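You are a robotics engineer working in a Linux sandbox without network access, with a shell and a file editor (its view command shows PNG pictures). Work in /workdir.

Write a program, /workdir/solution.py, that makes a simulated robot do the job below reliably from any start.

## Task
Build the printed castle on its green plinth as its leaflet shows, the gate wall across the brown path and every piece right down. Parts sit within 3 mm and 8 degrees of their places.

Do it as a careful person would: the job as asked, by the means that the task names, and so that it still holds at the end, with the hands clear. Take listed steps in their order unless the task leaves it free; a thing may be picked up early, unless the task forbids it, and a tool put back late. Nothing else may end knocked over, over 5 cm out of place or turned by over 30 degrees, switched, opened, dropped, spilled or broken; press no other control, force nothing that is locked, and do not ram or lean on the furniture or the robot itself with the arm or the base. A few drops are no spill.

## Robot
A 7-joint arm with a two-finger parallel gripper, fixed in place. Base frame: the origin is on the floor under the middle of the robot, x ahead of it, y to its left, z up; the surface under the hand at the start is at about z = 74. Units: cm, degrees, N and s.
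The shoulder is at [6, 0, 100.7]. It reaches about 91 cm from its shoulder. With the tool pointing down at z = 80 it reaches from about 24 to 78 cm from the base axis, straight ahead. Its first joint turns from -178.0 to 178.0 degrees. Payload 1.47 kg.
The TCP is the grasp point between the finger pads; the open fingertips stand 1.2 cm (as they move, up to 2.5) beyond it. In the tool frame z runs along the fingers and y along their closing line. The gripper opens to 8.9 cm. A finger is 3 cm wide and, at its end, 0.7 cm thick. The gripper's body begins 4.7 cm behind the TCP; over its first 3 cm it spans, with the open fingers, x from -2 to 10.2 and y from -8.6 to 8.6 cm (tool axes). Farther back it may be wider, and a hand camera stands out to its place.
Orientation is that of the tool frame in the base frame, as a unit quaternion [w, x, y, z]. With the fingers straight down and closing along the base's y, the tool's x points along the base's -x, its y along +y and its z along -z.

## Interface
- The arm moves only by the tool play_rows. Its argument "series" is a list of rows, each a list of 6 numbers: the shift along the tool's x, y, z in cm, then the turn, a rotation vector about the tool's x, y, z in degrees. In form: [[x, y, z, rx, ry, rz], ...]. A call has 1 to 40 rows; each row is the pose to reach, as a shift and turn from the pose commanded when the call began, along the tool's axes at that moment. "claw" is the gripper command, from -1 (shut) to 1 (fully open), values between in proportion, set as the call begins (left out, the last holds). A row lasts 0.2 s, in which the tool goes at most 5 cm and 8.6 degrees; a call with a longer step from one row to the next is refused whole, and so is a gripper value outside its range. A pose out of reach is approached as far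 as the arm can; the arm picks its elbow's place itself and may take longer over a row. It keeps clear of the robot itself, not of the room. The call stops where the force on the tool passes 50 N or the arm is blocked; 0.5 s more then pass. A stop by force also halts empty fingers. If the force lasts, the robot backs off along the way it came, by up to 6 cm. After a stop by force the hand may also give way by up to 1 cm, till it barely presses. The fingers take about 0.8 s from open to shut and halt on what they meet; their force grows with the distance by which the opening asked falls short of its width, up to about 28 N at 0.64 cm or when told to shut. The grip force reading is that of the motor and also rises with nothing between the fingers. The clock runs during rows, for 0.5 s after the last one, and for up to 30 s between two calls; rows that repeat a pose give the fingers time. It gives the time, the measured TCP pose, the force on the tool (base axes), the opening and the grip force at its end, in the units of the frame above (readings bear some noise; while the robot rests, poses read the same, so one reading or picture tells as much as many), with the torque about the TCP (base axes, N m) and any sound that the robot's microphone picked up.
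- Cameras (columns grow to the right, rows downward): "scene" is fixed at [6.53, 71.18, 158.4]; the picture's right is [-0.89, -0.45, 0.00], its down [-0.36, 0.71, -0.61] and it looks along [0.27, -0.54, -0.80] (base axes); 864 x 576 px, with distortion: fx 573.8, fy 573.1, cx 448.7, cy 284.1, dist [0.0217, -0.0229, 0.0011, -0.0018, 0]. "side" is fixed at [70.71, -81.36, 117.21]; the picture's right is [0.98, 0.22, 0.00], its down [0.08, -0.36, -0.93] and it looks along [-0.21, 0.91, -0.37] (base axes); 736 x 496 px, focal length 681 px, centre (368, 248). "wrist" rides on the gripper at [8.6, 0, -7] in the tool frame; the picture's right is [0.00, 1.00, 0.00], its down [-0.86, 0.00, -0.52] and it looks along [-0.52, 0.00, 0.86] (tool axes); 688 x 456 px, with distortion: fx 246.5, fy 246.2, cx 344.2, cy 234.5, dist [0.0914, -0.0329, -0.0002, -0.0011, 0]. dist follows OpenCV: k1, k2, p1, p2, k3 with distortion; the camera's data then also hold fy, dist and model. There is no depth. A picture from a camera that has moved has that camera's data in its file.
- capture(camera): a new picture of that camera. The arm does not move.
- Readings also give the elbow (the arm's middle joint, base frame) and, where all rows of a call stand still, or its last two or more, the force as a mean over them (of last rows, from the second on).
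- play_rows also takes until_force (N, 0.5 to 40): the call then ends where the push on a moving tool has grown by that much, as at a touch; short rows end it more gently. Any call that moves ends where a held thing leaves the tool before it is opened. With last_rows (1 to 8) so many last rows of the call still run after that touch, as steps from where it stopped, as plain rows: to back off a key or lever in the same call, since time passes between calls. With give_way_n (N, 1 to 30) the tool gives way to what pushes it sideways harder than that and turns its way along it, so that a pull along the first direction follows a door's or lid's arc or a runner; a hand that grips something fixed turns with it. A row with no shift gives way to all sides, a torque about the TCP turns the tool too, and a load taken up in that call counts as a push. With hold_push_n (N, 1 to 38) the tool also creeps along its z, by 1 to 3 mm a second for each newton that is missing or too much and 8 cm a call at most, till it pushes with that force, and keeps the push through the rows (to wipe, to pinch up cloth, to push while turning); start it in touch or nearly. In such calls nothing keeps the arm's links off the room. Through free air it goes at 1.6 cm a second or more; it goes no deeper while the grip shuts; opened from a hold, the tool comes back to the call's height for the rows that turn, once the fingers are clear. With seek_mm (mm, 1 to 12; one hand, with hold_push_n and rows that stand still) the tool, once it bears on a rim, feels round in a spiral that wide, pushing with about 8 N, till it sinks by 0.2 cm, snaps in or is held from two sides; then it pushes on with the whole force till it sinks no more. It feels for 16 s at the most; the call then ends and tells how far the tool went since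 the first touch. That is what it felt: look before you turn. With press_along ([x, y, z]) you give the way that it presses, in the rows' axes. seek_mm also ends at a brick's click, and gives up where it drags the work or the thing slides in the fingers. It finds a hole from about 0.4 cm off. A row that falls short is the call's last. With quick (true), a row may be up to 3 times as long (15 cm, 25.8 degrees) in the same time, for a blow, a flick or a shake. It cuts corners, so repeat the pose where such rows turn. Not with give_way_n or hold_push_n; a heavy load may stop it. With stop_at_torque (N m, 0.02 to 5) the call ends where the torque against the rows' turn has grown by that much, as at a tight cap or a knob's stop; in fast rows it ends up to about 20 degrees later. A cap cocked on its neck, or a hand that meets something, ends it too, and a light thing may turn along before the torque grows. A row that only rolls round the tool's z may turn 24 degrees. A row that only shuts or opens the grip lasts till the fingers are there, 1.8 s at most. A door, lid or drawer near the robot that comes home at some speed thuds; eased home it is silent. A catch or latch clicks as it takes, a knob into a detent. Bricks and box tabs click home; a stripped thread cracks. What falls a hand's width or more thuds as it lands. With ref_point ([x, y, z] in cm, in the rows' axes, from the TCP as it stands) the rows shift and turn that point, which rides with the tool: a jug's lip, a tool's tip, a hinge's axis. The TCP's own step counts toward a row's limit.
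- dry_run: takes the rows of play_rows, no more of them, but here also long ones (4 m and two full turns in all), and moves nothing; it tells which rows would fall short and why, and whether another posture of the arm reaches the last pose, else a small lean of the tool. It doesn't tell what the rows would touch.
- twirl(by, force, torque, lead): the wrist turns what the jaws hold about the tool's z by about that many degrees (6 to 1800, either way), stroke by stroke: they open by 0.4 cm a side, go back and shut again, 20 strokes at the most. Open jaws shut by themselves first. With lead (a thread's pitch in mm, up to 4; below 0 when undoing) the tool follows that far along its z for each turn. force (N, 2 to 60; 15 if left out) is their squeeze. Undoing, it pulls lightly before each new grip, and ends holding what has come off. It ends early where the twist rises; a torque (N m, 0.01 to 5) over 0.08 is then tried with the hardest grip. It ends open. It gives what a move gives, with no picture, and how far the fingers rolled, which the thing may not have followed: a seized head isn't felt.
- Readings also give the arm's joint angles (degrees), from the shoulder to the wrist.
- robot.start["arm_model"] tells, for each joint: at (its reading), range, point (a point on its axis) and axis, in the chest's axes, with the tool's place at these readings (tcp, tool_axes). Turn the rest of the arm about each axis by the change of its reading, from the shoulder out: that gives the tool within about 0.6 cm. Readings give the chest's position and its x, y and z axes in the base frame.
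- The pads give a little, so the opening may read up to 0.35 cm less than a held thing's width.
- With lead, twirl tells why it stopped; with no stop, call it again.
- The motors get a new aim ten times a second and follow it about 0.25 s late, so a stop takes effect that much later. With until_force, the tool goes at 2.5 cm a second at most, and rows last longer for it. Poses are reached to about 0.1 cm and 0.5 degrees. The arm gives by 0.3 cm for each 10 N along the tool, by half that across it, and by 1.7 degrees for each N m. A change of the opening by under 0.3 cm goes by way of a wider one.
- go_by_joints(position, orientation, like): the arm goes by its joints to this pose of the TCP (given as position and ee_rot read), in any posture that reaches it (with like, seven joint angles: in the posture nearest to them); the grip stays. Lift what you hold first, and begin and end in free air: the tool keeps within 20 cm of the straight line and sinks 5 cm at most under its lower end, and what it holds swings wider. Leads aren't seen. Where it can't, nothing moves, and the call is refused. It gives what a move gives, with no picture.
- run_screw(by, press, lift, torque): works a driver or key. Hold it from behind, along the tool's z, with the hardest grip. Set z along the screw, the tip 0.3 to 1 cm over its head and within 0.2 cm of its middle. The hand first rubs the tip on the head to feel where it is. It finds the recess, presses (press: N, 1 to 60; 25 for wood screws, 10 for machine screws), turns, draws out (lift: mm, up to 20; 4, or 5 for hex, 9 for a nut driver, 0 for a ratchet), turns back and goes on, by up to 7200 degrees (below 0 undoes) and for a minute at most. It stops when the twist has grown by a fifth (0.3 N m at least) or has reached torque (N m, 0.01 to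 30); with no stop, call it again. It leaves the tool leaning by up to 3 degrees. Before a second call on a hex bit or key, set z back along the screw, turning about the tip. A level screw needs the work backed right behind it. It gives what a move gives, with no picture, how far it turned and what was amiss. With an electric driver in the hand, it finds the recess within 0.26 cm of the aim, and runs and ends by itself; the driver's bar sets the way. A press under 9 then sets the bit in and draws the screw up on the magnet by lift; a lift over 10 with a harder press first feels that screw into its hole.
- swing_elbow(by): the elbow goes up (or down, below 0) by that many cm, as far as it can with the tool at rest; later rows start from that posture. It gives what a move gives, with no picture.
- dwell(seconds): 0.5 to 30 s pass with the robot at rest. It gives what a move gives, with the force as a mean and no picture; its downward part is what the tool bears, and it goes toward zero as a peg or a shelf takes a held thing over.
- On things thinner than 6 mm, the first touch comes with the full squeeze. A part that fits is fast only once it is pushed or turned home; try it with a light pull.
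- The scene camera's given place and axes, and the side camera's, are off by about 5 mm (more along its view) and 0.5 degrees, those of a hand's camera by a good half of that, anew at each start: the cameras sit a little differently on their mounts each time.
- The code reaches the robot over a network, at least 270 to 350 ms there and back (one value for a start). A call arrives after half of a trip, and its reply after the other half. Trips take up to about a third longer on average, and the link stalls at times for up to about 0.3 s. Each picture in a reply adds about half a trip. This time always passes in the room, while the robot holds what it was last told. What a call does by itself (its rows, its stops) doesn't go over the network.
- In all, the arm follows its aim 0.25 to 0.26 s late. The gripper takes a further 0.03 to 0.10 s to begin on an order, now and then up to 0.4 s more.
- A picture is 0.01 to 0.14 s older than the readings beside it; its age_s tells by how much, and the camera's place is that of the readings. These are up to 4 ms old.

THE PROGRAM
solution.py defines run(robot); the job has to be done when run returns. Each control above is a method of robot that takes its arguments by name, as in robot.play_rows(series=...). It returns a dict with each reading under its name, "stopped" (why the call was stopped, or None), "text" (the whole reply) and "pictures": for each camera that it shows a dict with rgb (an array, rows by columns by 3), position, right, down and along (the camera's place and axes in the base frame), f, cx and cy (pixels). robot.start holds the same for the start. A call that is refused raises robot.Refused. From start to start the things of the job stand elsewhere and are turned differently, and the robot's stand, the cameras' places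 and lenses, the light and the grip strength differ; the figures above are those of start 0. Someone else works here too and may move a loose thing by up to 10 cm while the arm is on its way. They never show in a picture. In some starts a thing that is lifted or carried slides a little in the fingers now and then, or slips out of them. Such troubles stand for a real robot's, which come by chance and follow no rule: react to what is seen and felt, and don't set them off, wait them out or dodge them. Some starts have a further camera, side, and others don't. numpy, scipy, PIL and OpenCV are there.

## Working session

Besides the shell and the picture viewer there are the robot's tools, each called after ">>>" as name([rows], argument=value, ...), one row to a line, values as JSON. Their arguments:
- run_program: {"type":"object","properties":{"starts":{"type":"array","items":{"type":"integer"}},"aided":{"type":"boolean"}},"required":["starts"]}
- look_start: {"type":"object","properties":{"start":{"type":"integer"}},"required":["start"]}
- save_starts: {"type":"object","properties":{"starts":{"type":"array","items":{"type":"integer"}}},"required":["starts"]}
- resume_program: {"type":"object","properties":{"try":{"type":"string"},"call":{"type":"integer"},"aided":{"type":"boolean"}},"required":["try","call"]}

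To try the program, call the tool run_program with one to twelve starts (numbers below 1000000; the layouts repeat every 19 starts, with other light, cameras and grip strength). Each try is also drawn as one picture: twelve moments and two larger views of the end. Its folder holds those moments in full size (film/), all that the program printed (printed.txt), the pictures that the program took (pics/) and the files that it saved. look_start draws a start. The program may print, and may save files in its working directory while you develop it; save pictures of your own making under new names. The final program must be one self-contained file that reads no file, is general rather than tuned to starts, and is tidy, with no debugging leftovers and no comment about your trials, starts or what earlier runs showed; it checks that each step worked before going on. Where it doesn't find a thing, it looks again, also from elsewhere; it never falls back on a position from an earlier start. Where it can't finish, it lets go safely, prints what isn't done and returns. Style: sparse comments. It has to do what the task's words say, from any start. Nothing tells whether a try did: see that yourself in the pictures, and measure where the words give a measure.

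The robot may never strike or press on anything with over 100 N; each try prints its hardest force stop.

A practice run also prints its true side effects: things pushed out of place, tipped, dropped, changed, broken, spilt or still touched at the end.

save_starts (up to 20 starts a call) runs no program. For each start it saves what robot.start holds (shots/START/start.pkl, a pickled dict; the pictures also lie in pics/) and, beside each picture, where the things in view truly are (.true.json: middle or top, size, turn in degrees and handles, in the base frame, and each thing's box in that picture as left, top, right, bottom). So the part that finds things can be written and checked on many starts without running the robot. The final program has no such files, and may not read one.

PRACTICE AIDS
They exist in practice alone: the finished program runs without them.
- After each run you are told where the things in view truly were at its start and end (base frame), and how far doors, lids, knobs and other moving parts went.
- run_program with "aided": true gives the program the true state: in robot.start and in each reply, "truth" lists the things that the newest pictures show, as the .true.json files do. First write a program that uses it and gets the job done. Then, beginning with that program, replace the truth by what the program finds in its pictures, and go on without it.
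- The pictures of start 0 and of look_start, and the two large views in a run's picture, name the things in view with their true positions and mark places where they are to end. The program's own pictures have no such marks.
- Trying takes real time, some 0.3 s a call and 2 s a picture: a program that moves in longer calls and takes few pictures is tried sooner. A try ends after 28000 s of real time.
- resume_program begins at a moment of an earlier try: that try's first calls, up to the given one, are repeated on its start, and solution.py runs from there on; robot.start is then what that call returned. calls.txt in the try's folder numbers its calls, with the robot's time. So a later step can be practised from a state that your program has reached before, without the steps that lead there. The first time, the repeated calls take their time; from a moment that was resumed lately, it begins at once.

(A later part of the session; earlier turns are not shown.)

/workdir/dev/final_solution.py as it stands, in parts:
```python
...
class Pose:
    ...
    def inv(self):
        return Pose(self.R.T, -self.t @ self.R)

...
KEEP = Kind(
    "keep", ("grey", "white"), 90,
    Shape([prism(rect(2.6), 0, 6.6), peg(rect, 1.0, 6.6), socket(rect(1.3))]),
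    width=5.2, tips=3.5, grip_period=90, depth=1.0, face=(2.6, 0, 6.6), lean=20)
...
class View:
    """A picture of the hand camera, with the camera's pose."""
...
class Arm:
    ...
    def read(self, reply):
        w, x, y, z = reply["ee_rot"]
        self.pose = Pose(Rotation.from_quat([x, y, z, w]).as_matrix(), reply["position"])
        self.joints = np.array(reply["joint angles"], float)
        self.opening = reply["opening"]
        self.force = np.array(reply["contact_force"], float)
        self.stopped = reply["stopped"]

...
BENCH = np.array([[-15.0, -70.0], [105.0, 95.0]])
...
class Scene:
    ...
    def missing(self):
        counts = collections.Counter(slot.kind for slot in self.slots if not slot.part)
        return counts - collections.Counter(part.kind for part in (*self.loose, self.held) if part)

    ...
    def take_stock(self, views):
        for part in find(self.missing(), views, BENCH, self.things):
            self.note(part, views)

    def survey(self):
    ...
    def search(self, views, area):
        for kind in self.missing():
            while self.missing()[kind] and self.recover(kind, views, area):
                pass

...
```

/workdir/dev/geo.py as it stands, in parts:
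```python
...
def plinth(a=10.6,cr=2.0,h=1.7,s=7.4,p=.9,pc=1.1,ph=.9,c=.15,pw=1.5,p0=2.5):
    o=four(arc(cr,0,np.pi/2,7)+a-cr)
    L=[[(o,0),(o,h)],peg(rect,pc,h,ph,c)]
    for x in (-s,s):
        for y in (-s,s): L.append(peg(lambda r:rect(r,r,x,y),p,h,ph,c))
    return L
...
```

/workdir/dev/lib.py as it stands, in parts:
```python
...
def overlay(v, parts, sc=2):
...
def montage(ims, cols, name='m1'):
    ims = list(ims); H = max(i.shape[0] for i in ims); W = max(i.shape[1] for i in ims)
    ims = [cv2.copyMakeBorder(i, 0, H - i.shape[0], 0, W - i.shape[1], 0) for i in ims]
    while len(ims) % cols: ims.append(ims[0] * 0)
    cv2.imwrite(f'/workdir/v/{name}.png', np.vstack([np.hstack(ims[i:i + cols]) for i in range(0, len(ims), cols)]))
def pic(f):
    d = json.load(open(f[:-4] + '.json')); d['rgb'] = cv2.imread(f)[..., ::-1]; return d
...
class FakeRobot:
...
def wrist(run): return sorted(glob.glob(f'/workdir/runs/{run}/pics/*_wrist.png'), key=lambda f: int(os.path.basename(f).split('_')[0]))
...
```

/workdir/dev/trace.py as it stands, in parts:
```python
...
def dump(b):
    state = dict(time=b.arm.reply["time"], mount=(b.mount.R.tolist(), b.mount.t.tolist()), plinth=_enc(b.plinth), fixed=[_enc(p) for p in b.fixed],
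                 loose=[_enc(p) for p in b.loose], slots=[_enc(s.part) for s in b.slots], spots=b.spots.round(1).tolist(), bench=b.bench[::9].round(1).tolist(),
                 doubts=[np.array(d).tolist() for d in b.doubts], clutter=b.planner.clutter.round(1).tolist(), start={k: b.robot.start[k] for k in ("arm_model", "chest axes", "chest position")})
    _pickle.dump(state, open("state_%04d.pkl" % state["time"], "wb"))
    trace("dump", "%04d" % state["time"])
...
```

```bash
cd /workdir && cat dev/src/g_scene.py; cat dev/lib.py; cat dev/tr.sh; cat dev/final.py
```

```text
# ---------------------------------------------------------------- looking

BENCH = np.array([[-15.0, -70.0], [105.0, 95.0]])
SURVEY_Z = 106.0
PARKING_Z = 108.0
CARRY_STEP = 2.2  # cm a row with a part in the hand
INLAND = 16.0     # how far from the bench's edge parts are kept, where there is room


class Scene:
    """What is where on the bench, kept up to date by the hand camera."""

    def __init__(self, robot):
        self.robot = robot
        self.arm = Arm(robot)
        self.planner = Planner(self.arm.kin)
        self.mount = Pose()
        self.slots = leaflet_steps()
        self.plinth = None
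        self.fixed = []
        self.loose = []
        self.bench = self.spots = np.zeros((0, 3))
        self.held = None
        self.in_hand = None  # the held part's pose in the tool frame

    @property
    def castle(self):
        return [part for part in (self.plinth, *(slot.part for slot in self.slots)) if part]

    @property
    def things(self):
        return self.castle + self.loose + self.fixed

    def others(self, part):
        return [thing for thing in (*self.things, self.held) if thing and thing is not part]

    def missing(self):
        counts = collections.Counter(slot.kind for slot in self.slots if not slot.part)
        return counts - collections.Counter(part.kind for part in (*self.loose, self.held) if part)

    def look(self):
        picture = self.robot.capture(camera="wrist")["pictures"]["wrist"]
        view = View(picture, self.arm.opening, self.mount)
        self.arm.pose = view.tool
        if self.held:
            self.held.pose = view.tool * self.in_hand
        trace("look", view.tool)
        return view

    def load(self):
        """The hand and what it holds, as boxes in the tool frame."""
        if not self.held:
            return hand_boxes(FULL_OPENING, 2.0)
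        return loaded_boxes(self.arm.opening, self.held.kind, self.in_hand)

    def note_peaks(self):
        groups = [self.castle] * bool(self.plinth) + [[part] for part in self.loose]
        peaks = [np.r_[group[0].middle[:2], max(part.levels[1] for part in group)] for group in groups]
        self.planner.peaks = [peak for peak in peaks if peak[2] > TRAVEL_Z - 2.1]

    def margins(self, points):
        """How far points lie within the bench's outline."""
        sides = ConvexHull(self.bench[:, :2]).equations
        return -(np.asarray(points)[..., :2] @ sides[:, :2].T + sides[:, 2]).max(-1)

    def inland(self, boxes):
        """A low, free way by which a part just picked up leaves the bench's edge; it may be empty."""
        start, middle, points = self.arm.pose, self.held.middle, skins(self.things)
        best, way = self.margins(middle) + 1, []
        if best > INLAND - 2 or lowest(start, boxes) > TABLE_Z + 1.5:
            return way
        for lift, angle in itertools.product((1.5, 4), range(0, 360, 15)):
            shifts = UP * lift + np.outer(np.arange(1, 15), along(angle))
            margins = self.margins(middle + shifts)
            for shift, margin, gain in zip(shifts, margins, np.diff(margins, prepend=self.margins(middle))):
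                pose = start.shifted(shift)
                if gain < 0.4 or margin > INLAND or box_gap(pose, boxes, points) < 1.3:
                    break
                worth = margin - 0.5 * lift - 0.1 * np.linalg.norm(shift)
                if worth > best and self.planner.strain(pose, RISE_Z) < 3:
                    best, way = worth, [start.raised(lift)] * 2 + [pose] * 2
        return way

    def travel(self, goal, opening=None):
        """Goes straight up, over everything, and straight down to the goal."""
        arm, planner, boxes = self.arm, self.planner, self.load()
        self.note_peaks()
        aside = self.inland(boxes) if self.held else []
        rise, (*fall, over) = planner.climb([arm.pose, *aside][-1], boxes), planner.climb(goal, boxes)
        route = planner.route(rise[-1], over, boxes)
        if route is None:
            raise Trouble("there is no free way")
        if rise[-1].t[2] > arm.pose.t[2] + 0.5:
            route = [arm.pose.raised(0.5), *aside, *rise, rise[-1]] + route
        if self.held:
            why = arm.move(*route, over, step=CARRY_STEP)
        elif len(route) > 3:
            why = arm.move(*route[:3], settle=0) or arm.move(*route[3:], over, opening=opening)
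        else:
            why = arm.move(*route, over, opening=opening)
        if not why and (fall or over.t[2] > goal.t[2] + 0.1):
            why = arm.move(*fall, goal, step=2.5)
        if why:
            raise Trouble(f"the arm stopped on its way ({why})")
        if abs(arm.joints[2]) > 30 and goal.t[2] > TRAVEL_Z:
            arm.read(self.robot.swing_elbow(by=15))
            trace("swing", arm.reply)

    def parking(self, turn=0, radius=42):
        return self.planner.from_polar(self.arm.kin.azimuth(self.arm.pose.t) + turn, radius, PARKING_Z, 0, 0)

    def straighten(self):
        """From high over the bench, takes up the posture with the elbow up."""
        if not any(self.arm.jump(self.parking(turn, radius)) for turn in (0, 20, -20) for radius in (42, 50)):
            raise Trouble("the arm can't take up its working posture")

    def views_from(self, poses):
        views = []
        for pose in poses:
            if pose is not None:
                try:
                    self.travel(pose, FULL_OPENING)
                    views.append(self.look())
                except Trouble as trouble:
                    trace("skipped", trouble)
        return views

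    def sweep(self, first, last, offset=0.0):
        """Pictures of the bench between two azimuths, near and far."""
        at = self.planner.from_polar
        return self.views_from(
            [at(azimuth + offset, 39, SURVEY_Z, 0, 10) for azimuth in np.arange(first, last + 1, 25)]
            + [at(azimuth + offset, 60, SURVEY_Z, 0, 31) for azimuth in np.arange(last - 5, first, -17.5)])

    def look_round(self, point, turns=(-110, 0, 110), distance=25, top=False):
        self.note_peaks()
        turns = sorted(turns, reverse=bool(self.planner.polar(self.arm.pose)[3] > 0))
        poses = [self.planner.lookout(point, turn, distance) for turn in turns]
        poses[len(turns) // 2:0] = [self.planner.lookout(point, 0, distance, 30)] * top
        return self.views_from(poses)

    def note(self, part, views):
        """Takes a part that has been found into the stock."""
        if part.kind is WALL:
            part.door = door_warmth(part, nearest_views(part, views, 12), self.things)
        if part.kind is TURRET and part.pose.tilt < 5:
            face_windows(part, nearest_views(part, views, 8))
        if part.kind is FLAG and part.pose.tilt < 5:
            face_pennant(part, nearest_views(part, views, 8))
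        trace("found", part.kind.name, part.pose, part.door)
        for slot in self.slots:
            if slot.kind is part.kind and not slot.part and fits(part, self.plinth.pose * slot.pose):
                slot.part = part
                return
        self.loose.append(part)

    def take_stock(self, views):
        for part in find(self.missing(), views, BENCH, self.things):
            self.note(part, views)

    def survey(self):
        self.plinth, self.loose, self.fixed, self.slots = None, [], [], leaflet_steps()
        self.arm.move(self.arm.pose.at_height(max(self.arm.pose.t[2], PARKING_Z)))
        self.straighten()
        views = self.sweep(-50, 100)
        self.plinth = find_plinth(views, BENCH)
        if not self.plinth:
            views += self.sweep(-100, 150, 10)
            self.plinth = find_plinth(views, BENCH)
        if not self.plinth:
            raise Trouble("the plinth isn't to be seen")
        self.mount, _ = calibrate(self.plinth, views, [])
        self.fixed = [part for part in [find_leaflet(views, BENCH, [self.plinth])] if part]
        self.planner.tall = skins(self.fixed)
        self.take_stock(views)
        views += self.look_round(self.plinth.pose.t)
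        close = views[-3:] + nearest_views(self.plinth, views[:-3], 8)
        self.mount, edges = calibrate(self.plinth, close, self.things)
        trace("mount", self.mount.t, rotvec(self.mount.R), edges, self.plinth.pose)
        turn = path_side(self.plinth, nearest_views(self.plinth, views, 8), self.things)
        if edges < 0.55 or turn is None:
            raise Trouble("the plinth and its path can't be made out")
        self.plinth.pose = self.plinth.pose * Pose(rot_z(turn))
        for view in views:
            view.camera = view.reading * self.mount
        self.take_stock(views)
        self.bench, self.spots, self.planner.clutter = ground(views, BENCH, self.things)

    def confirm(self, part, views, span=0.5):
        """Measures a loose part anew; False if it isn't there."""
        probe = Part(part.kind, part.pose)
        edges = locate(probe, views, self.others(part), span)
        trace("confirm", part.kind.name, edges, probe.pose.t - part.pose.t, wrap(probe.pose.yaw - part.pose.yaw))
        if edges < (0.5 if part.standing else 0.42):
            return False
        round_one = part.kind is TURRET and part.standing
        part.pose = Pose(part.pose.R, probe.pose.t) if round_one else probe.pose
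        return True

    def stays(self, part, views):
        """Whether the views show a part at its pose; None if they hardly show that place."""
        probe = Part(part.kind, part.pose)
        _, edges, points = fit([probe], views, self.others(part), (0.3, 0.3, 0.3, 2, 2, 4),
                               Pose(part.pose.R, part.middle), (3,) + FINE)
        trace("stays", part.kind.name, edges, points, probe.pose.t - part.pose.t, rotvec(probe.pose.R @ part.pose.R.T))
        return None if points < 50 else bool(edges > 0.42 and fits(probe, part.pose))

    def measure_castle(self, views, support=None):
        """Follows small shifts of the castle; False if it isn't where it was."""
        castle, start = self.castle, self.plinth.pose
        others = [thing for thing in self.others(None) if thing not in castle]
        motion, edges, _ = fit(castle, views, others, (0.5, 0.5, 0, 0, 0, 3), start, emphasis={support: 4})
        _, plinth_edges, points = fit([self.plinth], views, castle + others, (0,) * 6, reaches=(2.5,))
        trace("castle", self.plinth.pose, edges, plinth_edges, points)
        if max(edges, plinth_edges) < 0.42:
            self.shift_castle(motion.inv())
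            return False
        return True

    def shift_castle(self, motion):
        for part in self.castle:
            part.pose = motion * part.pose

    def follow_castle(self, views):
        """Measures the castle, and looks for it nearby if it has been moved."""
        if self.measure_castle(views):
            return
        old = self.plinth.pose
        found = find_plinth(views, old.t[:2] + np.array([[-25], [25]]), 0.35)
        if found:
            turn = path_side(found, views, [])
            yaw = old.yaw + wrap(found.pose.yaw - old.yaw, 90) if turn is None else found.pose.yaw + turn
            self.shift_castle(flat(*found.pose.t, yaw) * old.inv())
        if not self.measure_castle(views):
            raise Trouble("the plinth isn't where it was")

    def review(self, views):
        """Forgets the parts that the views show to be gone from their places."""
        def close(part):
            return [view for view in nearest_views(part, views, 6)
                    if np.linalg.norm(view.camera.t - part.middle) < 42]

        if len(close(self.plinth)) > 1:
            self.follow_castle(close(self.plinth))
            carried = []
            for slot in reversed(self.slots):
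                if slot.part:
                    loaded = any(np.allclose(slot.pose.t[:2], top.pose.t[:2]) for top in carried)
                    if loaded or self.stays(slot.part, close(slot.part)) is not False:
                        carried.append(slot)
                    else:
                        trace("NOTE gone", slot.name, slot.part.pose)
                        slot.part = None
            slot = next((slot for slot in self.slots if not slot.part), None)
            if slot and self.missing()[slot.kind]:
                part = Part(slot.kind, self.plinth.pose * slot.pose)
                if self.stays(part, close(part)):  # it has dropped onto its seat
                    self.note(part, views)
        self.loose = [part for part in self.loose
                      if len(close(part)) < 2 or self.stays(part, close(part)) is not False]
        for part in self.loose:
            if part.kind is TURRET and part.standing and len(close(part)) > 2:
                face_windows(part, close(part))

    def recover(self, kind, views, area):
        """Finds a missing part, however it lies, by the colours of a kind; False if there is none."""
        places = likely_places(kind, views, area, self.things, self.bench)
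        for point in itertools.islice(places, 12 if area is BENCH else 5):
            kinds = [other for other in self.missing() if other.resembles(kind)]
            edges, part = identify(kinds, point, views, self.things)
            if 0.3 < edges < 0.62:
                views += self.look_round(part.middle, (-70, 70), 20, top=True)
                edges, part = identify(kinds, point, views, self.things)
            if edges > 0.5:
                settle(part)
                self.note(part, views)
                return True
        return False

    def search(self, views, area):
        for kind in self.missing():
            while self.missing()[kind] and self.recover(kind, views, area):
                pass

    def look_over(self, point):
        """Checks all things round a point, and looks further and further for those that are gone."""
        views = self.look_round(point, top=True)
        self.review(views)
        self.search(views, point[:2] + np.array([[-22], [22]]))
        if self.missing():
            views += self.look_round(self.plinth.pose.t, (-150, -55, 55, 150), top=True)
            self.review(views)
            points = np.array([point[:2], self.plinth.pose.t[:2]])
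            self.search(views, np.array([points.min(0) - 24, points.max(0) + 24]))
        for first, last in ((-50, 100), (-100, 150)):
            if self.missing():
                views += self.sweep(first, last, 8)
                self.take_stock(views)
                self.search(views, BENCH)

    def sight_held(self, view):
        """The held part's pose in the tool frame; None if it isn't seen.

        One view hardly tells a turn between the pads from a shift, so a turn must fit much better.
        """
        kind, start = self.held.kind, self.held.pose
        pads = view.tool * Pose(rot([90, 0, 0]), UP * (finger_reach(self.arm.opening) - 1.2))
        sliding = (0.005, 0.005, 0.5, 0, 0, 0 if kind is TURRET else 0.3)
        turning = (0.5, 0.5, 0.1, 1, 0 if kind is TURRET else 3, 5)
        swung = Part(kind, start)
        scan(swung, [view], self.castle, 1.2, 16, pads)
        results = []
        for doubt, starts, freedom, frame in (
                (0, [start], sliding, None),
                (0.03, [start.raised(dz) for dz in np.arange(-1.5, 0.8, 0.25)], sliding, None),
                (0.2, [start, swung.pose], turning, pads)):
            probe = Part(kind, start)
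            edges = best_fit(probe, starts, [view], self.castle, freedom, frame)
            results.append((edges - doubt, edges, probe.pose))
        _, edges, pose = max(results, key=lambda result: result[0])
        trace("held", kind.name, [r[0] for r in results], pose.t - start.t, rotvec(pose.R @ start.R.T), "SLID" * int(np.linalg.norm(pose.t - start.t) > 0.2 or pose is results[2][2]))
        return view.tool.inv() * pose if edges > 0.42 else None

    def measure_held(self, view):
        """Follows the held part if it has slid in the fingers; False if it can't be made out."""
        seen = self.sight_held(view)
        if seen:
            self.in_hand = seen
            self.held.pose = view.tool * seen
        return seen is not None


import glob, pickle, json, time, sys, os
for _f in sorted(glob.glob('/workdir/dev/src/[a-y]_*.py')): exec(compile(open(_f).read(), _f, 'exec'))
def trace(*a): pass
np.set_printoptions(suppress=True, linewidth=200, precision=2)
TK = {'castle plinth': PLINTH, 'round tower': TOWER, 'tower battlement': BATTLEMENT, 'pointed turret': TURRET, 'plain wall': WALL}
def truth(start):
    out = {}
    for f in glob.glob(f'/workdir/shots/{start % 19}/pics/*.true.json'):
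        for t in json.load(open(f))['things']:
            if t['name'] in TK: out[tuple(t['centre'])] = Part(TK[t['name']], flat(*t['centre'][:2], 74, t['yaw']))
    return list(out.values())
def overlay(v, parts, sc=2):
    im = cv2.resize(np.clip(v.rgb[..., ::-1], 0, 255).astype(np.uint8), None, fx=sc, fy=sc, interpolation=cv2.INTER_CUBIC)
    for p in parts:
        if p.kind.name == 'hand':
            m = cv2.resize(v.cover([p]).astype(np.uint8), None, fx=sc, fy=sc, interpolation=0)
            cv2.drawContours(im, cv2.findContours(m, cv2.RETR_LIST, 1)[0], -1, (0, 255, 255), 1)
            continue
        W, _ = edge_points(p, v, [v.hand] + [q for q in parts if q is not p and q.kind.name != 'hand'])
        for q in v.project(W): cv2.circle(im, tuple(np.round(((q + .5) * sc - .5) * 16).astype(int).tolist()), 10, (255, 0, 255), -1, cv2.LINE_AA, 4)
    return im
KN = {k.name: k for k in (PLINTH, TOWER, WALL, KEEP, BATTLEMENT, TURRET, STOREY, ROOF, FLAG, LEAFLET)}
def load6(s):
    R, t, P = pickle.load(open('/workdir/dev/cal.pkl', 'rb'))[s]
    L = pickle.load(open(f'/workdir/runs/006_start{s}/log.pkl', 'rb'))
    return [View(l['pic'], 8.87, Pose(R, t)) for l in L], [Part(KN[n], Pose(R, t)) for n, R, t in P]
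PAL = dict(timber=(200, 0, 200), wood=(40, 60, 80), grey=(140, 140, 140), white=(255, 255, 255), cream=(255, 200, 255), blue=(255, 60, 0), red=(0, 0, 255), yellow=(0, 255, 255), green=(0, 170, 0), brown=(0, 120, 255))
def classes(v): return sum(m[..., None] / 255 * np.array(PAL[k]) for k, m in v.colours.items()).astype(np.uint8)
def montage(ims, cols, name='m1'):
    ims = list(ims); H = max(i.shape[0] for i in ims); W = max(i.shape[1] for i in ims)
    ims = [cv2.copyMakeBorder(i, 0, H - i.shape[0], 0, W - i.shape[1], 0) for i in ims]
    while len(ims) % cols: ims.append(ims[0] * 0)
    cv2.imwrite(f'/workdir/v/{name}.png', np.vstack([np.hstack(ims[i:i + cols]) for i in range(0, len(ims), cols)]))
def pic(f):
    d = json.load(open(f[:-4] + '.json')); d['rgb'] = cv2.imread(f)[..., ::-1]; return d
def load7(s, mount=None):
    return [View(pic(f), 8.87, mount or Pose()) for f in sorted(glob.glob(f'/workdir/runs/007_start{s}/pics/*_wrist.png'))[1:]]
AREA = np.array([[-15., -70], [105, 95]])
COUNTS = {TOWER: 4, WALL: 4, KEEP: 1, BATTLEMENT: 4, TURRET: 4, STOREY: 1, ROOF: 1, FLAG: 1}
def found7(s):
    R, t, P = pickle.load(open(f'/workdir/dev/found{s}.pkl', 'rb'))
    return load7(s, Pose(R, t)), [Part(KN[n], Pose(R_, t_)) for n, R_, t_ in P]
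def crop(v, im, point, r=50, sc=1):
    u, w = (v.project(np.reshape(point, (1, 3)))[0] * sc).astype(int); r = int(r * sc)
    return cv2.copyMakeBorder(im, r, r, r, r, 0)[w:w + 2 * r, u:u + 2 * r]

_t = open('/workdir/dev/trace.py').read(); exec(_t[_t.index('_STATE = None'):]); _pickle = pickle
class FakeRobot:
    def __init__(self, s): self.start = pickle.load(open(f'/workdir/shots/{s % 19}/start.pkl', 'rb'))
def state(run, t=None):
    global _STATE
    f = sorted(glob.glob(f'/workdir/runs/{run}/state_*.pkl'))[-1] if t is None else f'/workdir/runs/{run}/state_{t:04d}.pkl'
    _STATE = pickle.load(open(f, 'rb'))
    r = FakeRobot(int(run.split('start')[1])); r.start.update(_STATE['start'])
    b = Builder(r); restore(b); return b
def wrist(run): return sorted(glob.glob(f'/workdir/runs/{run}/pics/*_wrist.png'), key=lambda f: int(os.path.basename(f).split('_')[0]))
def loud():
    global trace
    _t = open('/workdir/dev/trace.py').read(); ns = dict(globals()); exec(_t[:_t.index('_LOG')], ns)
    def trace(*a): print('   ', *[ns['_fmt'](x) for x in a])
def show(views, parts, point, r=60, sc=2, name='m1', cols=None):
    montage([crop(v, overlay(v, parts, sc), point, r, sc) for v in views if v.sees(point) or v.inside(v.project(np.reshape(point,(1,3))))[0]], cols or min(len(views), 5), name)

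def looks(run, t):
    """Number of pictures taken before the dump at time t (None: the end)."""
    n = 0
    for l in open(f'/workdir/runs/{run}/trace.txt'):
        n += ' look ' in l
        if t is not None and f'dump {t:04d}' in l: break
    return n
def times(run): return [int(f[-8:-4]) for f in sorted(glob.glob(f'/workdir/runs/{run}/state_*.pkl'))]
def step_views(run, t, b):
    T = times(run) + [None]
    return [View(pic(f), 8.87, b.mount) for f in wrist(run)[1 + looks(run, t):1 + looks(run, T[T.index(t) + 1])]]
def with_bench(run, b):
    if not len(b.bench):
        t = times(run)[0]; b0 = state(run, t)
        b.bench = ground([View(pic(f), 8.87, b.mount) for f in wrist(run)[1:looks(run, t) + 1]], BENCH, b0.things)[0]
    return b
#!/bin/bash
# usage: tr.sh run_start [from-pattern]
grep -v "candidate\| found " /workdir/runs/$1/trace.txt | sed 's/the commanded pose is now the measured one//; s/stop=None//' | awk -v p="${2:-mount}" '$0~p{f=1} f' | cut -c1-${W:-220}
import glob, re, ast, sys
s = ''.join(open(f).read() for f in sorted(glob.glob('/workdir/dev/src/[a-y]_*.py')))
def sub(a, b):
    global s
    assert s.count(a) == 1, (s.count(a), a)
    s = s.replace(a, b)
sub('''                try:
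                    self.travel(pose, FULL_OPENING)
                    views.append(self.look())
                except Trouble as trouble:
                    trace("skipped", trouble)
''', '''                with contextlib.suppress(Trouble):
                    self.travel(pose, FULL_OPENING)
                    views.append(self.look())
''')
sub('''        else:
            trace("NOTE doubt", slot.name)
''', '')
s = re.sub(r'(?m)^ *(trace\(.*|dump\(self\)|restore\(builder\))\n', '', s)
sub('''except self.robot.Refused as why:
            return False''', '''except self.robot.Refused:
            return False''')
sub('motion, edges, _ = fit([part], [view], self.things, (0.2', '_, edges, _ = fit([part], [view], self.things, (0.2')
sub('_, plinth_edges, points = fit(', '_, plinth_edges, _ = fit(')
sub('cost, part, grasp = plan', '_, part, grasp = plan')
sub('for score, part in sorted(guesses, key=lambda item: -item[0])', 'for _, part in sorted(guesses, key=lambda item: -item[0])')
sub('        self.reply = reply\n', '')
sub('        self.stopped = reply["stopped"]\n', '        self.stopped = reply["stopped"]\n')
s = re.sub(r'\n{4,}', '\n\n\n', s).rstrip() + '\n'
assert not re.search(r'trace|dump\(|restore\(|open\(|pickle', s)
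open('/workdir/dev/final_solution.py', 'w').write(s)
tree = ast.parse(s)
loads = [n.id for n in ast.walk(tree) if isinstance(n, ast.Name) and isinstance(n.ctx, ast.Load)]
attrs = [n.attr for n in ast.walk(tree) if isinstance(n, ast.Attribute) and isinstance(n.ctx, ast.Load)]
for f in ast.walk(tree):
    if isinstance(f, (ast.FunctionDef, ast.Module)):
        inner = [n.id for n in ast.walk(f) if isinstance(n, ast.Name) and isinstance(n.ctx, ast.Load)]
        names = {n.id for n in ast.walk(f) if isinstance(n, ast.Name) and isinstance(n.ctx, ast.Store)}
        if isinstance(f, ast.FunctionDef):
            names |= {a.arg for a in f.args.args} - {'self'}
            if f.name not in loads + attrs and not f.name.startswith('__'): print('unused function', f.name)
        for n in names - set(inner) - {'_'} - set(attrs if isinstance(f, ast.Module) else []): print('unused', getattr(f, 'name', 'module'), n)
    if isinstance(f, (ast.Import, ast.ImportFrom)):
        for a in f.names:
            if (a.asname or a.name) not in loads: print('unused import', a.name)
for n in {n.attr for n in ast.walk(tree) if isinstance(n, ast.Attribute) and isinstance(n.ctx, ast.Store)} - set(attrs): print('unused attr', n)
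print(len(s.split('\n')), 'lines; long:', [i + 1 for i, l in enumerate(s.split('\n')) if len(l) > 115])
```

```bash
cd /workdir && cat > solution.py <<'E'
def run(robot):
    print(robot.start["text"])
    print(robot.start["stopped"])
    for cam in ("scene", "wrist", "side"):
        try:
            robot.capture(camera=cam)
        except robot.Refused as why:
            print(why)
E
```

```text
(no output)
```

>>> resume_program(try="045_start616", call=281)

```text
start 616: the program ran to its end; ended at 554 s after 3 calls; force stops 0; side effects: castle leaflet is still touched; picture: runs/046_start616/film.png
truly, at the start (base frame, cm): castle plinth middle [41.1, 34.5, 75.3], turned -39.0 degrees; round tower middle [16.5, 38.2, 77.9], turned 118.0 degrees; tower battlement middle [11.8, 44.3, 75.2], turned -45.0 degrees; pointed turret middle [1.5, 47.3, 77.0], turned 161.0 degrees; round tower middle [34.4, 71.8, 77.9], turned -103.0 degrees; tower battlement middle [9.2, 52.4, 75.2], turned 150.0 degrees; pointed turret middle [6.6, 62.3, 77.0], turned -69.0 degrees; round tower middle [17.9, 68.8, 77.9], turned -124.0 degrees; tower battlement middle [24.2, 43.6, 75.2], turned -32.0 degrees; pointed turret middle [29.4, 23.4, 77.0], turned -86.0 degrees; round tower middle [31.6, 50.4, 77.9], turned 69.0 degrees; tower battlement middle [26.8, 56.1, 75.2], turned -51.0 degrees; pointed turret middle [17.6, 59.5, 77.0], turned -158.0 degrees; plain wall middle [56.9, 20.9, 76.6], turned -37.0 degrees; plain wall middle [61.2, 5.6, 76.6], turned -121.0 degrees; plain wall middle [61.4, 25.4, 76.6], turned 155.0 degrees
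truly, at the end (base frame, cm): castle plinth middle [41.1, 34.5, 75.3], turned -39.0 degrees; round tower middle [40.0, 45.1, 79.5], turned 141.0 degrees; tower battlement middle [11.8, 44.3, 75.2], turned -45.0 degrees; pointed turret middle [1.5, 47.3, 77.0], turned 161.0 degrees; round tower middle [42.2, 24.0, 79.5], turned -129.0 degrees; tower battlement middle [9.2, 52.4, 75.2], turned 150.0 degrees; pointed turret middle [6.6, 62.3, 77.0], turned -69.0 degrees; round tower middle [30.5, 33.4, 79.5], turned -128.0 degrees; tower battlement middle [24.2, 43.6, 75.2], turned -32.0 degrees; pointed turret middle [29.4, 23.4, 77.0], turned -86.0 degrees; round tower middle [51.7, 35.6, 79.5], turned 51.0 degrees; tower battlement middle [26.8, 56.1, 75.2], turned -51.0 degrees; pointed turret middle [17.6, 59.5, 77.0], turned -158.0 degrees; plain wall middle [45.9, 40.4, 78.2], turned -39.0 degrees; plain wall middle [47.0, 29.8, 78.2], turned -129.0 degrees; plain wall middle [35.3, 39.3, 78.2], turned -129.0 degrees
time: 551.6
position: [85.4, 35.42, 85.35]
ee_rot: [-0.139, 0.855, 0.299, 0.401]
contact_force: [0.3, -0.5, 0.3]
torque: [0.0, 0.03, 0.04]
opening: 8.87
gripper_force: 0.0
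joint angles: [18.2, 72.8, 12.4, 43.9, 16.2, 16.7, -35.3]
elbow: [33.55, 10.2, 104.38]
joints allow a turn about the tool's z of: [220.0, -170.0]
chest position: [0.0, -0.01, 100.7]
chest axes: [[1.0, 0.0, 0.0], [0.0, 1.0, 0.0], [0.0, 0.0, 1.0]]
stopped in row 1: the force on the tool changed by as much as was asked; the commanded pose now lies on the row's line, as far along as the tool got
stopped in row 1: the force on the tool changed by as much as was asked; the commanded pose now lies on the row's line, as far along as the tool got
```

```bash
cd /workdir && cp dev/final_solution.py solution.py && md5sum solution.py; ls runs | tail -4
```

```text
90ec7e88566603a58c4b8760e8c1722b  solution.py
045_start620
045_start621
046_start616
x_start517
```

```bash
cd /workdir && ls runs/046_start616/pics runs/046_start616/film; python3 - <<'E'
exec(open('/workdir/dev/lib.py').read())
fs = sorted(glob.glob('/workdir/runs/046_start616/pics/*.png'))[-3:]
print(fs)
montage([cv2.imread(f) for f in fs], 2)
E
```

```text
runs/046_start616/film:
00_0s.png
01_23s.png
02_46s.png
03_74s.png
04_117s.png
05_148s.png
06_188s.png
07_242s.png
08_299s.png
09_390s.png
10_486s.png
11_554s.png

runs/046_start616/pics:
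327_scene.json
327_scene.png
328_wrist.json
328_wrist.png
329_side.json
329_side.png
['/workdir/runs/046_start616/pics/327_scene.png', '/workdir/runs/046_start616/pics/328_wrist.png', '/workdir/runs/046_start616/pics/329_side.png']
```

View /workdir/v/m1.png

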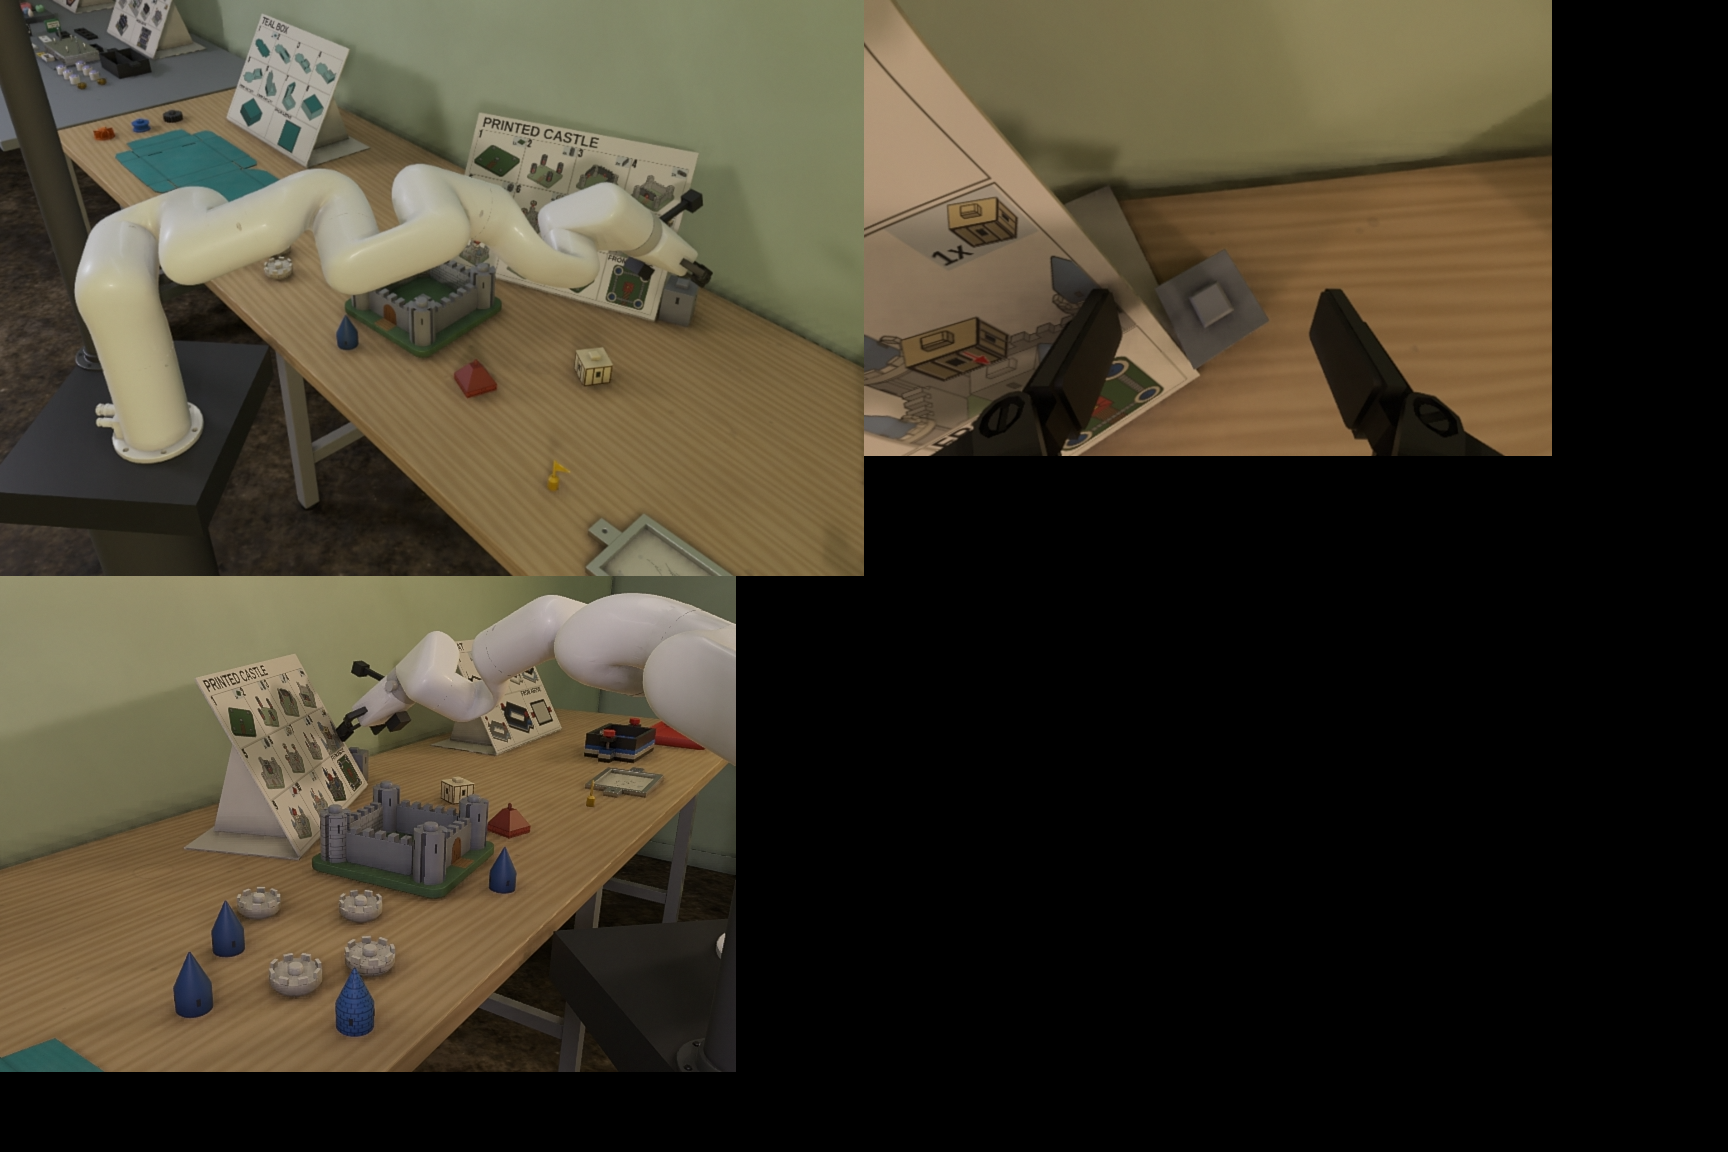

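```bash
cd /workdir && cat dev/xs.py; cat dev/ed.py; cat dev/mc.py; grep -n "def find_leaflet" -A42 dev/src/d_search.py; grep -n "def ground" -A40 dev/src/d_*.py; sed -n 1,75p runs/045_start616/calls.txt | tr '\n' ';'
```

```text
def setup(robot):
    class R:
        start = {**_STATE["start"], **robot.start}
        Refused = robot.Refused
        play_rows = staticmethod(robot.play_rows)
        capture = staticmethod(robot.capture)
    b = Builder(R); restore(b)
    slot = b.slots[7]
    b.shift_castle(flat(42.86, 28.51, 74, 135.4) * b.plinth.pose.inv())
    b.held = max((p for p in b.loose if p.kind is WALL), key=lambda p: p.door); b.loose = []
    b.in_hand = b.arm.pose.inv() * b.plinth.pose * slot.pose * flat(0, -0.08, 7.34)
    b.arm.holding = 1.4
    return b, slot


def sub(f, a, b, n=1):
    p='/workdir/dev/src/'+f; s=open(p).read(); assert s.count(a)>=1, (f,a); open(p,'w').write(s.replace(a,b) if n==0 else s.replace(a,b,n))
def between(f, a, b, new):
    p='/workdir/dev/src/'+f; s=open(p).read(); i=s.index(a); j=s.index(b,i) if b else len(s); open(p,'w').write(s[:i]+new+s[j:])
import os, sys
os.environ['OMP_NUM_THREADS']='1'; os.environ['OPENBLAS_NUM_THREADS']='1'
exec(open('/workdir/dev/lib.py').read())
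cv2.setNumThreads(1)
def rests(kind):
    P = kind.shape.corners; H = ConvexHull(P); com = kind.shape.skin.mean(0); out=[]
    for eq in np.unique(np.round(H.equations,3)+0., axis=0):
        n = unit(eq[:3]); h = P@n; on = P[h>h.max()-0.03]
        R = swing(-n, UP); xy = (on@R.T)[:,:2]
        try: E = ConvexHull(xy).equations
        except Exception: continue
        m = -(E[:,:2]@(R@com)[:2]+E[:,2]).max()
        if m>0.1: out.append((m/(h.max()-com@n), R))
    return out
RESTS = {k: rests(k) for k in COUNTS}
class Sim(Builder):
    def setup(self):
        arm=self.arm; self.log=[]
        arm.joints = np.zeros(7)
        def move(*goals, opening=None, **o):
            arm.pose = goals[-1]
            if opening is not None: arm.opening=opening
        arm.move=move
        def grip(o, rows=3): arm.opening=o
        arm.grip=grip
    def look_over(self, point):
        self.note_peaks()
        poses=[p for p in [self.planner.lookout(point, t, 25) for t in (-110,0,110)] if p is not None]
        for p in poses:
            try: self.travel(p, FULL_OPENING)
            except Trouble: self.log.append('skip')
    def pick(self, part, grasp):
        tool, way = part.pose * grasp.tool, grasp.way_in(part)
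        clear = way * (part.levels[1] + 2.5 - lowest(tool, hand_boxes(grasp.opening, grasp.width)))
        self.planner.failures.append(tool)
        self.log.append('pick %s %d' % (part.kind.name, tool_angles(tool.R)[1]))
        self.travel(tool.shifted(clear), grasp.opening)
        self.arm.pose = tool; self.arm.opening = grasp.width
        self.planner.failures.pop(); self.loose.remove(part)
        self.held = part; self.in_hand = grasp.held.inv(); part.pose = tool*self.in_hand
    def measure_held(self, v): return True
    def look(self):
        if self.held: self.held.pose = self.arm.pose*self.in_hand
    def put_down(self, pose, settled):
        part=self.held
        self.log.append('put %d' % tool_angles((pose*self.in_hand.inv()).R)[1])
        self.travel((pose * self.in_hand.inv()).raised(2))
        self.arm.pose = pose*self.in_hand.inv()
        part.pose = settled; self.loose.append(part); self.doubts.append(part.middle); self.release()
    def seat(self, slot):
        part=self.held
        _, place = self.seating(slot, self.in_hand.inv(), self.points_near(self.plinth.pose(slot.pose.t)))
        goal = self.plinth.pose * place * self.in_hand.inv()
        self.note_peaks(); self.log.append('seat')
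        self.travel(self.planner.lifted(goal.raised(slot.kind.depth + 2.5), self.load()))
        part.pose, slot.part = self.plinth.pose * place, part
        self.release(); self.arm.pose = goal.raised(slot.kind.depth+4)
FILES = {}
for f in glob.glob('/workdir/runs/03[4-9]_start*/state_*.pkl'):
    FILES.setdefault(int(f.split('start')[1].split('/')[0]) % 19, []).append(f)
def case(seed):
    global _STATE
    rng = np.random.default_rng(seed)
    while True:
        L = sorted(FILES)[rng.integers(len(FILES))]; f = sorted(FILES[L])[rng.integers(len(FILES[L]))]
        _STATE = pickle.load(open(f,'rb'))
        if not _STATE['plinth'] or not len(_STATE.get('bench',[])): continue
        r = FakeRobot(L); r.start.update(_STATE['start']); b = Sim(r); restore(b); b.doubts=[]
        slot = next((s for s in b.slots if not s.part), None)
        if not slot or b.missing() or not all(p.standing for p in b.loose): continue
        break
    b.setup(); b.checked=list(b.loose)
    parts=b.choices(slot); part=min(parts, key=lambda p: np.linalg.norm(p.middle-b.plinth.middle))
    home, seat = part.middle, b.plinth.pose(slot.pose.t)
    w = np.array([m for m,_ in RESTS[part.kind]])**.5
    others=[t for t in b.things if t is not part]; tree=cKDTree(skins(t for t in others if t is not b.plinth)); base=cKDTree(b.plinth.skin)
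    for _ in range(500):
        R = rot_z(rng.uniform(0,360)) @ RESTS[part.kind][rng.choice(len(w), p=w/w.sum())][1]
        xy = (home + (seat-home)*rng.uniform()**2)[:2] + rng.normal(0,4.5,2)
        part.pose = Pose(R); loc = b.plinth.pose.local(np.r_[xy,74])
        on = abs(loc[:2]).max() < 9.5
        part.pose = part.pose.shifted(np.r_[xy-part.middle[:2], TABLE_Z+1.6*on-part.levels[0]])
        if on and rng.random()<.8: continue
        if b.margins(part.middle)>1.5 and tree.query(part.skin)[0].min()>0.45 and (on or base.query(part.skin)[0].min()>0.45) \
           and not any(np.linalg.norm(part.middle-t.middle)<2.5 for t in others): break
    b.arm.pose = b.planner.from_polar(b.arm.kin.azimuth(part.middle), 45, 100, 0, 0)
    return b, slot, part, on, f
def play(seed):
    b, slot, part, on, f = case(seed)
    desc = f'{seed} L{int(f.split("start")[1].split("/")[0])%19} {slot.name} tilt {part.pose.tilt:.0f} r {np.linalg.norm((part.middle-b.arm.kin.shoulder)[:2]):.0f} loc {abs(b.plinth.pose.local(part.middle)[:2]).max():.0f}'
    idle=0; t=time.time(); tr=0
    while idle<30 and not slot.part:
        try: b.step()
        except Trouble as e: b.log.append('!'+str(e)); idle+=3+30*('gripped' in str(e)); tr+=1
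        idle+=1
    print('OK  ' if slot.part and not tr else 'ROUGH' if slot.part else 'FAIL', desc, '%.0fs'%(time.time()-t), '|', '; '.join(b.log)[:260], flush=True)
if __name__=='__main__':
    for s in (range(*map(int, sys.argv[1].split(':'))) if ':' in sys.argv[1] else map(int, sys.argv[1:])): play(s)
154:def find_leaflet(views, area, known):
155-    """The leaning leaflet, found by its lower edge and its white face; None if there is none."""
156-    masks = [view.cover([view.hand, *known], 2) for view in views]
157-    paper = [(2 * view.share(LEAFLET.colours) - 1 - view.share(["wood"])) * ~mask
158-             for view, mask in zip(views, masks)]
159-
160-    def whiteness(pose):
161-        outlines = [view.outline(Part(LEAFLET, pose)) for view in views]
162-        return sum((image[window][::3, ::3] * inside[::3, ::3]).sum()
163-                   for image, (window, inside) in zip(paper, outlines))
164-
165-    guesses = [pose * flat(0, 0, 0, side) * flat(0, -2.5, 0) for side in (0, 180)
166-               for _, pose in candidates(LEAFLET_FOOT, views, masks, area)[:40]]
167-    steps = np.array(list(itertools.product((0, -1, 1), repeat=3))) * [1, 1, 2]
168-    for pose in sorted(guesses, key=whiteness, reverse=True)[:3]:
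169-        for size in (4, 4, 4, 2, 2, 1, 0.5):
170-            pose = max((pose * flat(x, y, 0, turn) for x, y, turn in size * steps), key=whiteness)
171-        leaflet = Part(LEAFLET, pose)
172-        near = sorted(views, key=lambda view: np.linalg.norm(view.camera.t - leaflet.middle))[:8]
173-        edges = fit([leaflet], near, known, (3, 3, 0, 0, 0, 15), reaches=WIDE)[1]
174-        trace("candidate", "leaflet", leaflet.pose, whiteness(pose) / 1e5, edges, 0, fill(leaflet, views, masks))
175-        if edges > 0.35 and fill(leaflet, views, masks) > 0.6:
176-            return leaflet
177-    return None
178-
179-
180-def tints_at(points, normal, part, views, others):
181-    """Mean tint of a patch on a part, for each view that shows the patch."""
182-    result = []
183-    for view in views:
184-        pixels = view.project(points)
185-        seen = view.inside(pixels) & (unit(view.camera.t - points) @ normal > 0.2)
186-        for other in [view.hand, *others]:
187-            if other is not part:
188-                seen &= ~other.hides(view.camera.t, points)
189-        if seen.mean() > 0.6:
190-            u, v = np.round(pixels[seen]).astype(int).T
191-            result.append(view.tint[v, u].mean(0))
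192-    return np.reshape(result, (-1, 3))
193-
194-
195-def path_side(plinth, views, others):
196-    """The quarter turn after which the path runs along the plinth's -y, or None."""
dev/src/d_search.py:241:def ground(views, area, known):
dev/src/d_search.py-242-    """Points where a part could lie, spots well within the bench, and points on other jobs' things."""
dev/src/d_search.py-243-    xs, ys = (np.arange(a, b, 0.7) for a, b in area.T)
dev/src/d_search.py-244-    cells = np.array(list(itertools.product(xs, ys, [TABLE_Z])))
dev/src/d_search.py-245-    votes = np.zeros((3, len(cells)))
dev/src/d_search.py-246-    for view in views:
dev/src/d_search.py-247-        pixels = view.project(cells + UP * 0.3)
dev/src/d_search.py-248-        index = np.nonzero(view.inside(pixels))[0]
dev/src/d_search.py-249-        u, v = np.round(pixels[index]).astype(int).T
dev/src/d_search.py-250-        free = ~view.cover([view.hand, *known], 4)[v, u]
dev/src/d_search.py-251-        wood, bright = view.share(["wood", "timber"])[v, u], view.tint[v, u, 2] > -0.6
dev/src/d_search.py-252-        votes[:, index] += free * np.array([np.ones(len(u)), wood * bright, (1 - wood) * bright])
dev/src/d_search.py-253-    seen, bare, strewn = votes
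dev/src/d_search.py-254-    under, behind = np.zeros((2, len(cells)), bool)
dev/src/d_search.py-255-    for part in known:
dev/src/d_search.py-256-        local, corners = part.pose.local(cells)[:, :2], part.kind.shape.corners[:, :2]
dev/src/d_search.py-257-        if part.kind is LEAFLET:
dev/src/d_search.py-258-            behind |= (abs(local[:, 0]) < 21) & (local[:, 1] > 3)
dev/src/d_search.py-259-        else:
dev/src/d_search.py-260-            under |= (abs(local) < abs(corners).max(0) + 1.5).all(1)
dev/src/d_search.py-261-    bench = (under | (bare > 0.6 * np.maximum(seen, 1)) & ~behind).reshape(len(xs), -1)
dev/src/d_search.py-262-    room = ndimage.distance_transform_edt(ndimage.binary_closing(bench, iterations=2)) * 0.7
dev/src/d_search.py-263-    patches = ndimage.label(room > 1.5)[0].ravel()
dev/src/d_search.py-264-    top = np.isin(patches, patches[under]) & (patches > 0)
dev/src/d_search.py-265-    rim = ConvexHull([part.middle[:2] for part in known]).equations
dev/src/d_search.py-266-    near = (cells[:, :2] @ rim[:, :2].T + rim[:, 2]).max(1) < 8
dev/src/d_search.py-267-    spots = cells[top & near & (room.ravel() > 6.5)][::7]
dev/src/d_search.py-268-    clutter = strewn > 0.8 * np.maximum(seen, 2)
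dev/src/d_search.py-269-    bulky = ndimage.uniform_filter(np.float32(clutter | behind).reshape(bench.shape), 15) > 0.4
dev/src/d_search.py-270-    apart = ndimage.distance_transform_edt(~bulky).ravel() * 0.7 > 5.5
dev/src/d_search.py-271-    return cells[top & (under | apart)], spots, cells[clutter] + UP * 1.8
dev/src/d_search.py-272-
dev/src/d_search.py-273-
1 1.3 s play_rows;2 4.5 s go_by_joints;3 6.0 s play_rows;4 11.7 s play_rows;5 13.7 s swing_elbow;6 14.1 s capture;7 15.8 s play_rows;8 17.6 s play_rows;9 17.9 s capture;10 19.6 s play_rows;11 21.3 s play_rows;12 21.6 s capture;13 23.4 s play_rows;14 25.1 s play_rows;15 25.5 s capture;16 27.2 s play_rows;17 28.9 s play_rows;18 30.6 s swing_elbow;19 30.9 s capture;20 32.6 s play_rows;21 34.3 s play_rows;22 34.8 s capture;23 36.5 s play_rows;24 38.3 s play_rows;25 38.7 s capture;26 40.4 s play_rows;27 42.3 s play_rows;28 43.5 s swing_elbow;29 43.9 s capture;30 45.7 s play_rows;31 47.4 s play_rows;32 47.9 s capture;33 49.7 s play_rows;34 51.3 s play_rows;35 51.8 s capture;36 53.5 s play_rows;37 55.2 s play_rows;38 55.6 s capture;39 57.3 s play_rows;40 59.0 s play_rows;41 59.4 s capture;42 61.1 s play_rows;43 62.8 s play_rows;44 63.1 s capture;45 64.8 s play_rows;46 66.5 s play_rows;47 66.9 s capture;48 68.6 s play_rows;49 70.3 s play_rows;50 70.7 s capture;51 72.4 s play_rows;52 74.1 s play_rows;53 75.3 s swing_elbow;54 75.6 s capture;55 98.8 s play_rows;56 105.0 s play_rows;57 105.3 s capture;58 107.0 s play_rows;59 110.9 s play_rows;60 111.3 s capture;61 113.1 s play_rows;62 117.0 s play_rows;63 118.2 s swing_elbow;64 118.6 s capture;65 123.1 s play_rows;66 127.2 s play_rows;67 127.6 s capture;68 131.8 s play_rows;69 132.1 s capture;70 134.3 s play_rows;71 134.7 s capture;72 140.5 s play_rows;73 140.8 s capture;74 145.1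 s play_rows;75 145.5 s capture;
```

```bash
cd /workdir && cat > /tmp/s616.py <<'E'
exec(open('/workdir/dev/lib.py').read())
fs = wrist('045_start616')
print(len(fs), [os.path.basename(f) for f in fs[:3]])
class Off(Builder):
    def sweep(self, *a): return [View(pic(f), 8.87, self.mount) for f in fs[1:17]]
    def look_round(self, *a, **k): return [View(pic(f), 8.87, self.mount) for f in fs[17:20]]
    def straighten(self): pass
b = Off(FakeRobot(616)); b.arm.move = lambda *a, **k: None
b.survey()
print(b.plinth.pose.t, b.plinth.pose.yaw, b.fixed[0].pose.t, b.fixed[0].pose.yaw, b.missing())
for slot in b.slots[:8]:
    p = next(p for p in b.loose if p.kind is slot.kind); b.loose.remove(p); p.pose = b.plinth.pose * slot.pose; slot.part = p
keep = next(p for p in b.loose if p.kind is KEEP); print(keep.pose.t, keep.pose.yaw)
b.loose.remove(keep)
views = [View(pic(f), 8.87, b.mount) for f in fs[-32:-12]]
b.take_stock(views)
if b.missing(): b.search(views, BENCH)
keep = next(p for p in b.loose if p.kind is KEEP); print(keep.pose.t, keep.pose.yaw, (b.fixed[0].pose.inv()*keep.pose).t, (b.fixed[0].pose.inv()*keep.pose).yaw)
b.arm.reply = {'time': 1}
os.chdir('/workdir/runs/046_start616'); _t = open('/workdir/dev/trace.py').read()
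def trace(*a): pass
dump(b)
v = View(pic('/workdir/runs/046_start616/pics/328_wrist.png'), 8.87, b.mount)
cv2.imwrite('/workdir/v/m1.png', overlay(v, [keep, b.fixed[0], v.hand]))
E
python3 /tmp/s616.py
```

```text
109 ['000_wrist.png', '008_wrist.png', '012_wrist.png']Traceback (most recent call last):
  File "/tmp/s616.py", line 10, in <module>
    print(b.plinth.pose.t, b.plinth.pose.yaw, b.fixed[0].pose.t, b.fixed[0].pose.yaw, b.missing())
                                              ~~~~~~~^^^
IndexError: list index out of range
```

View /workdir/v/m1.png

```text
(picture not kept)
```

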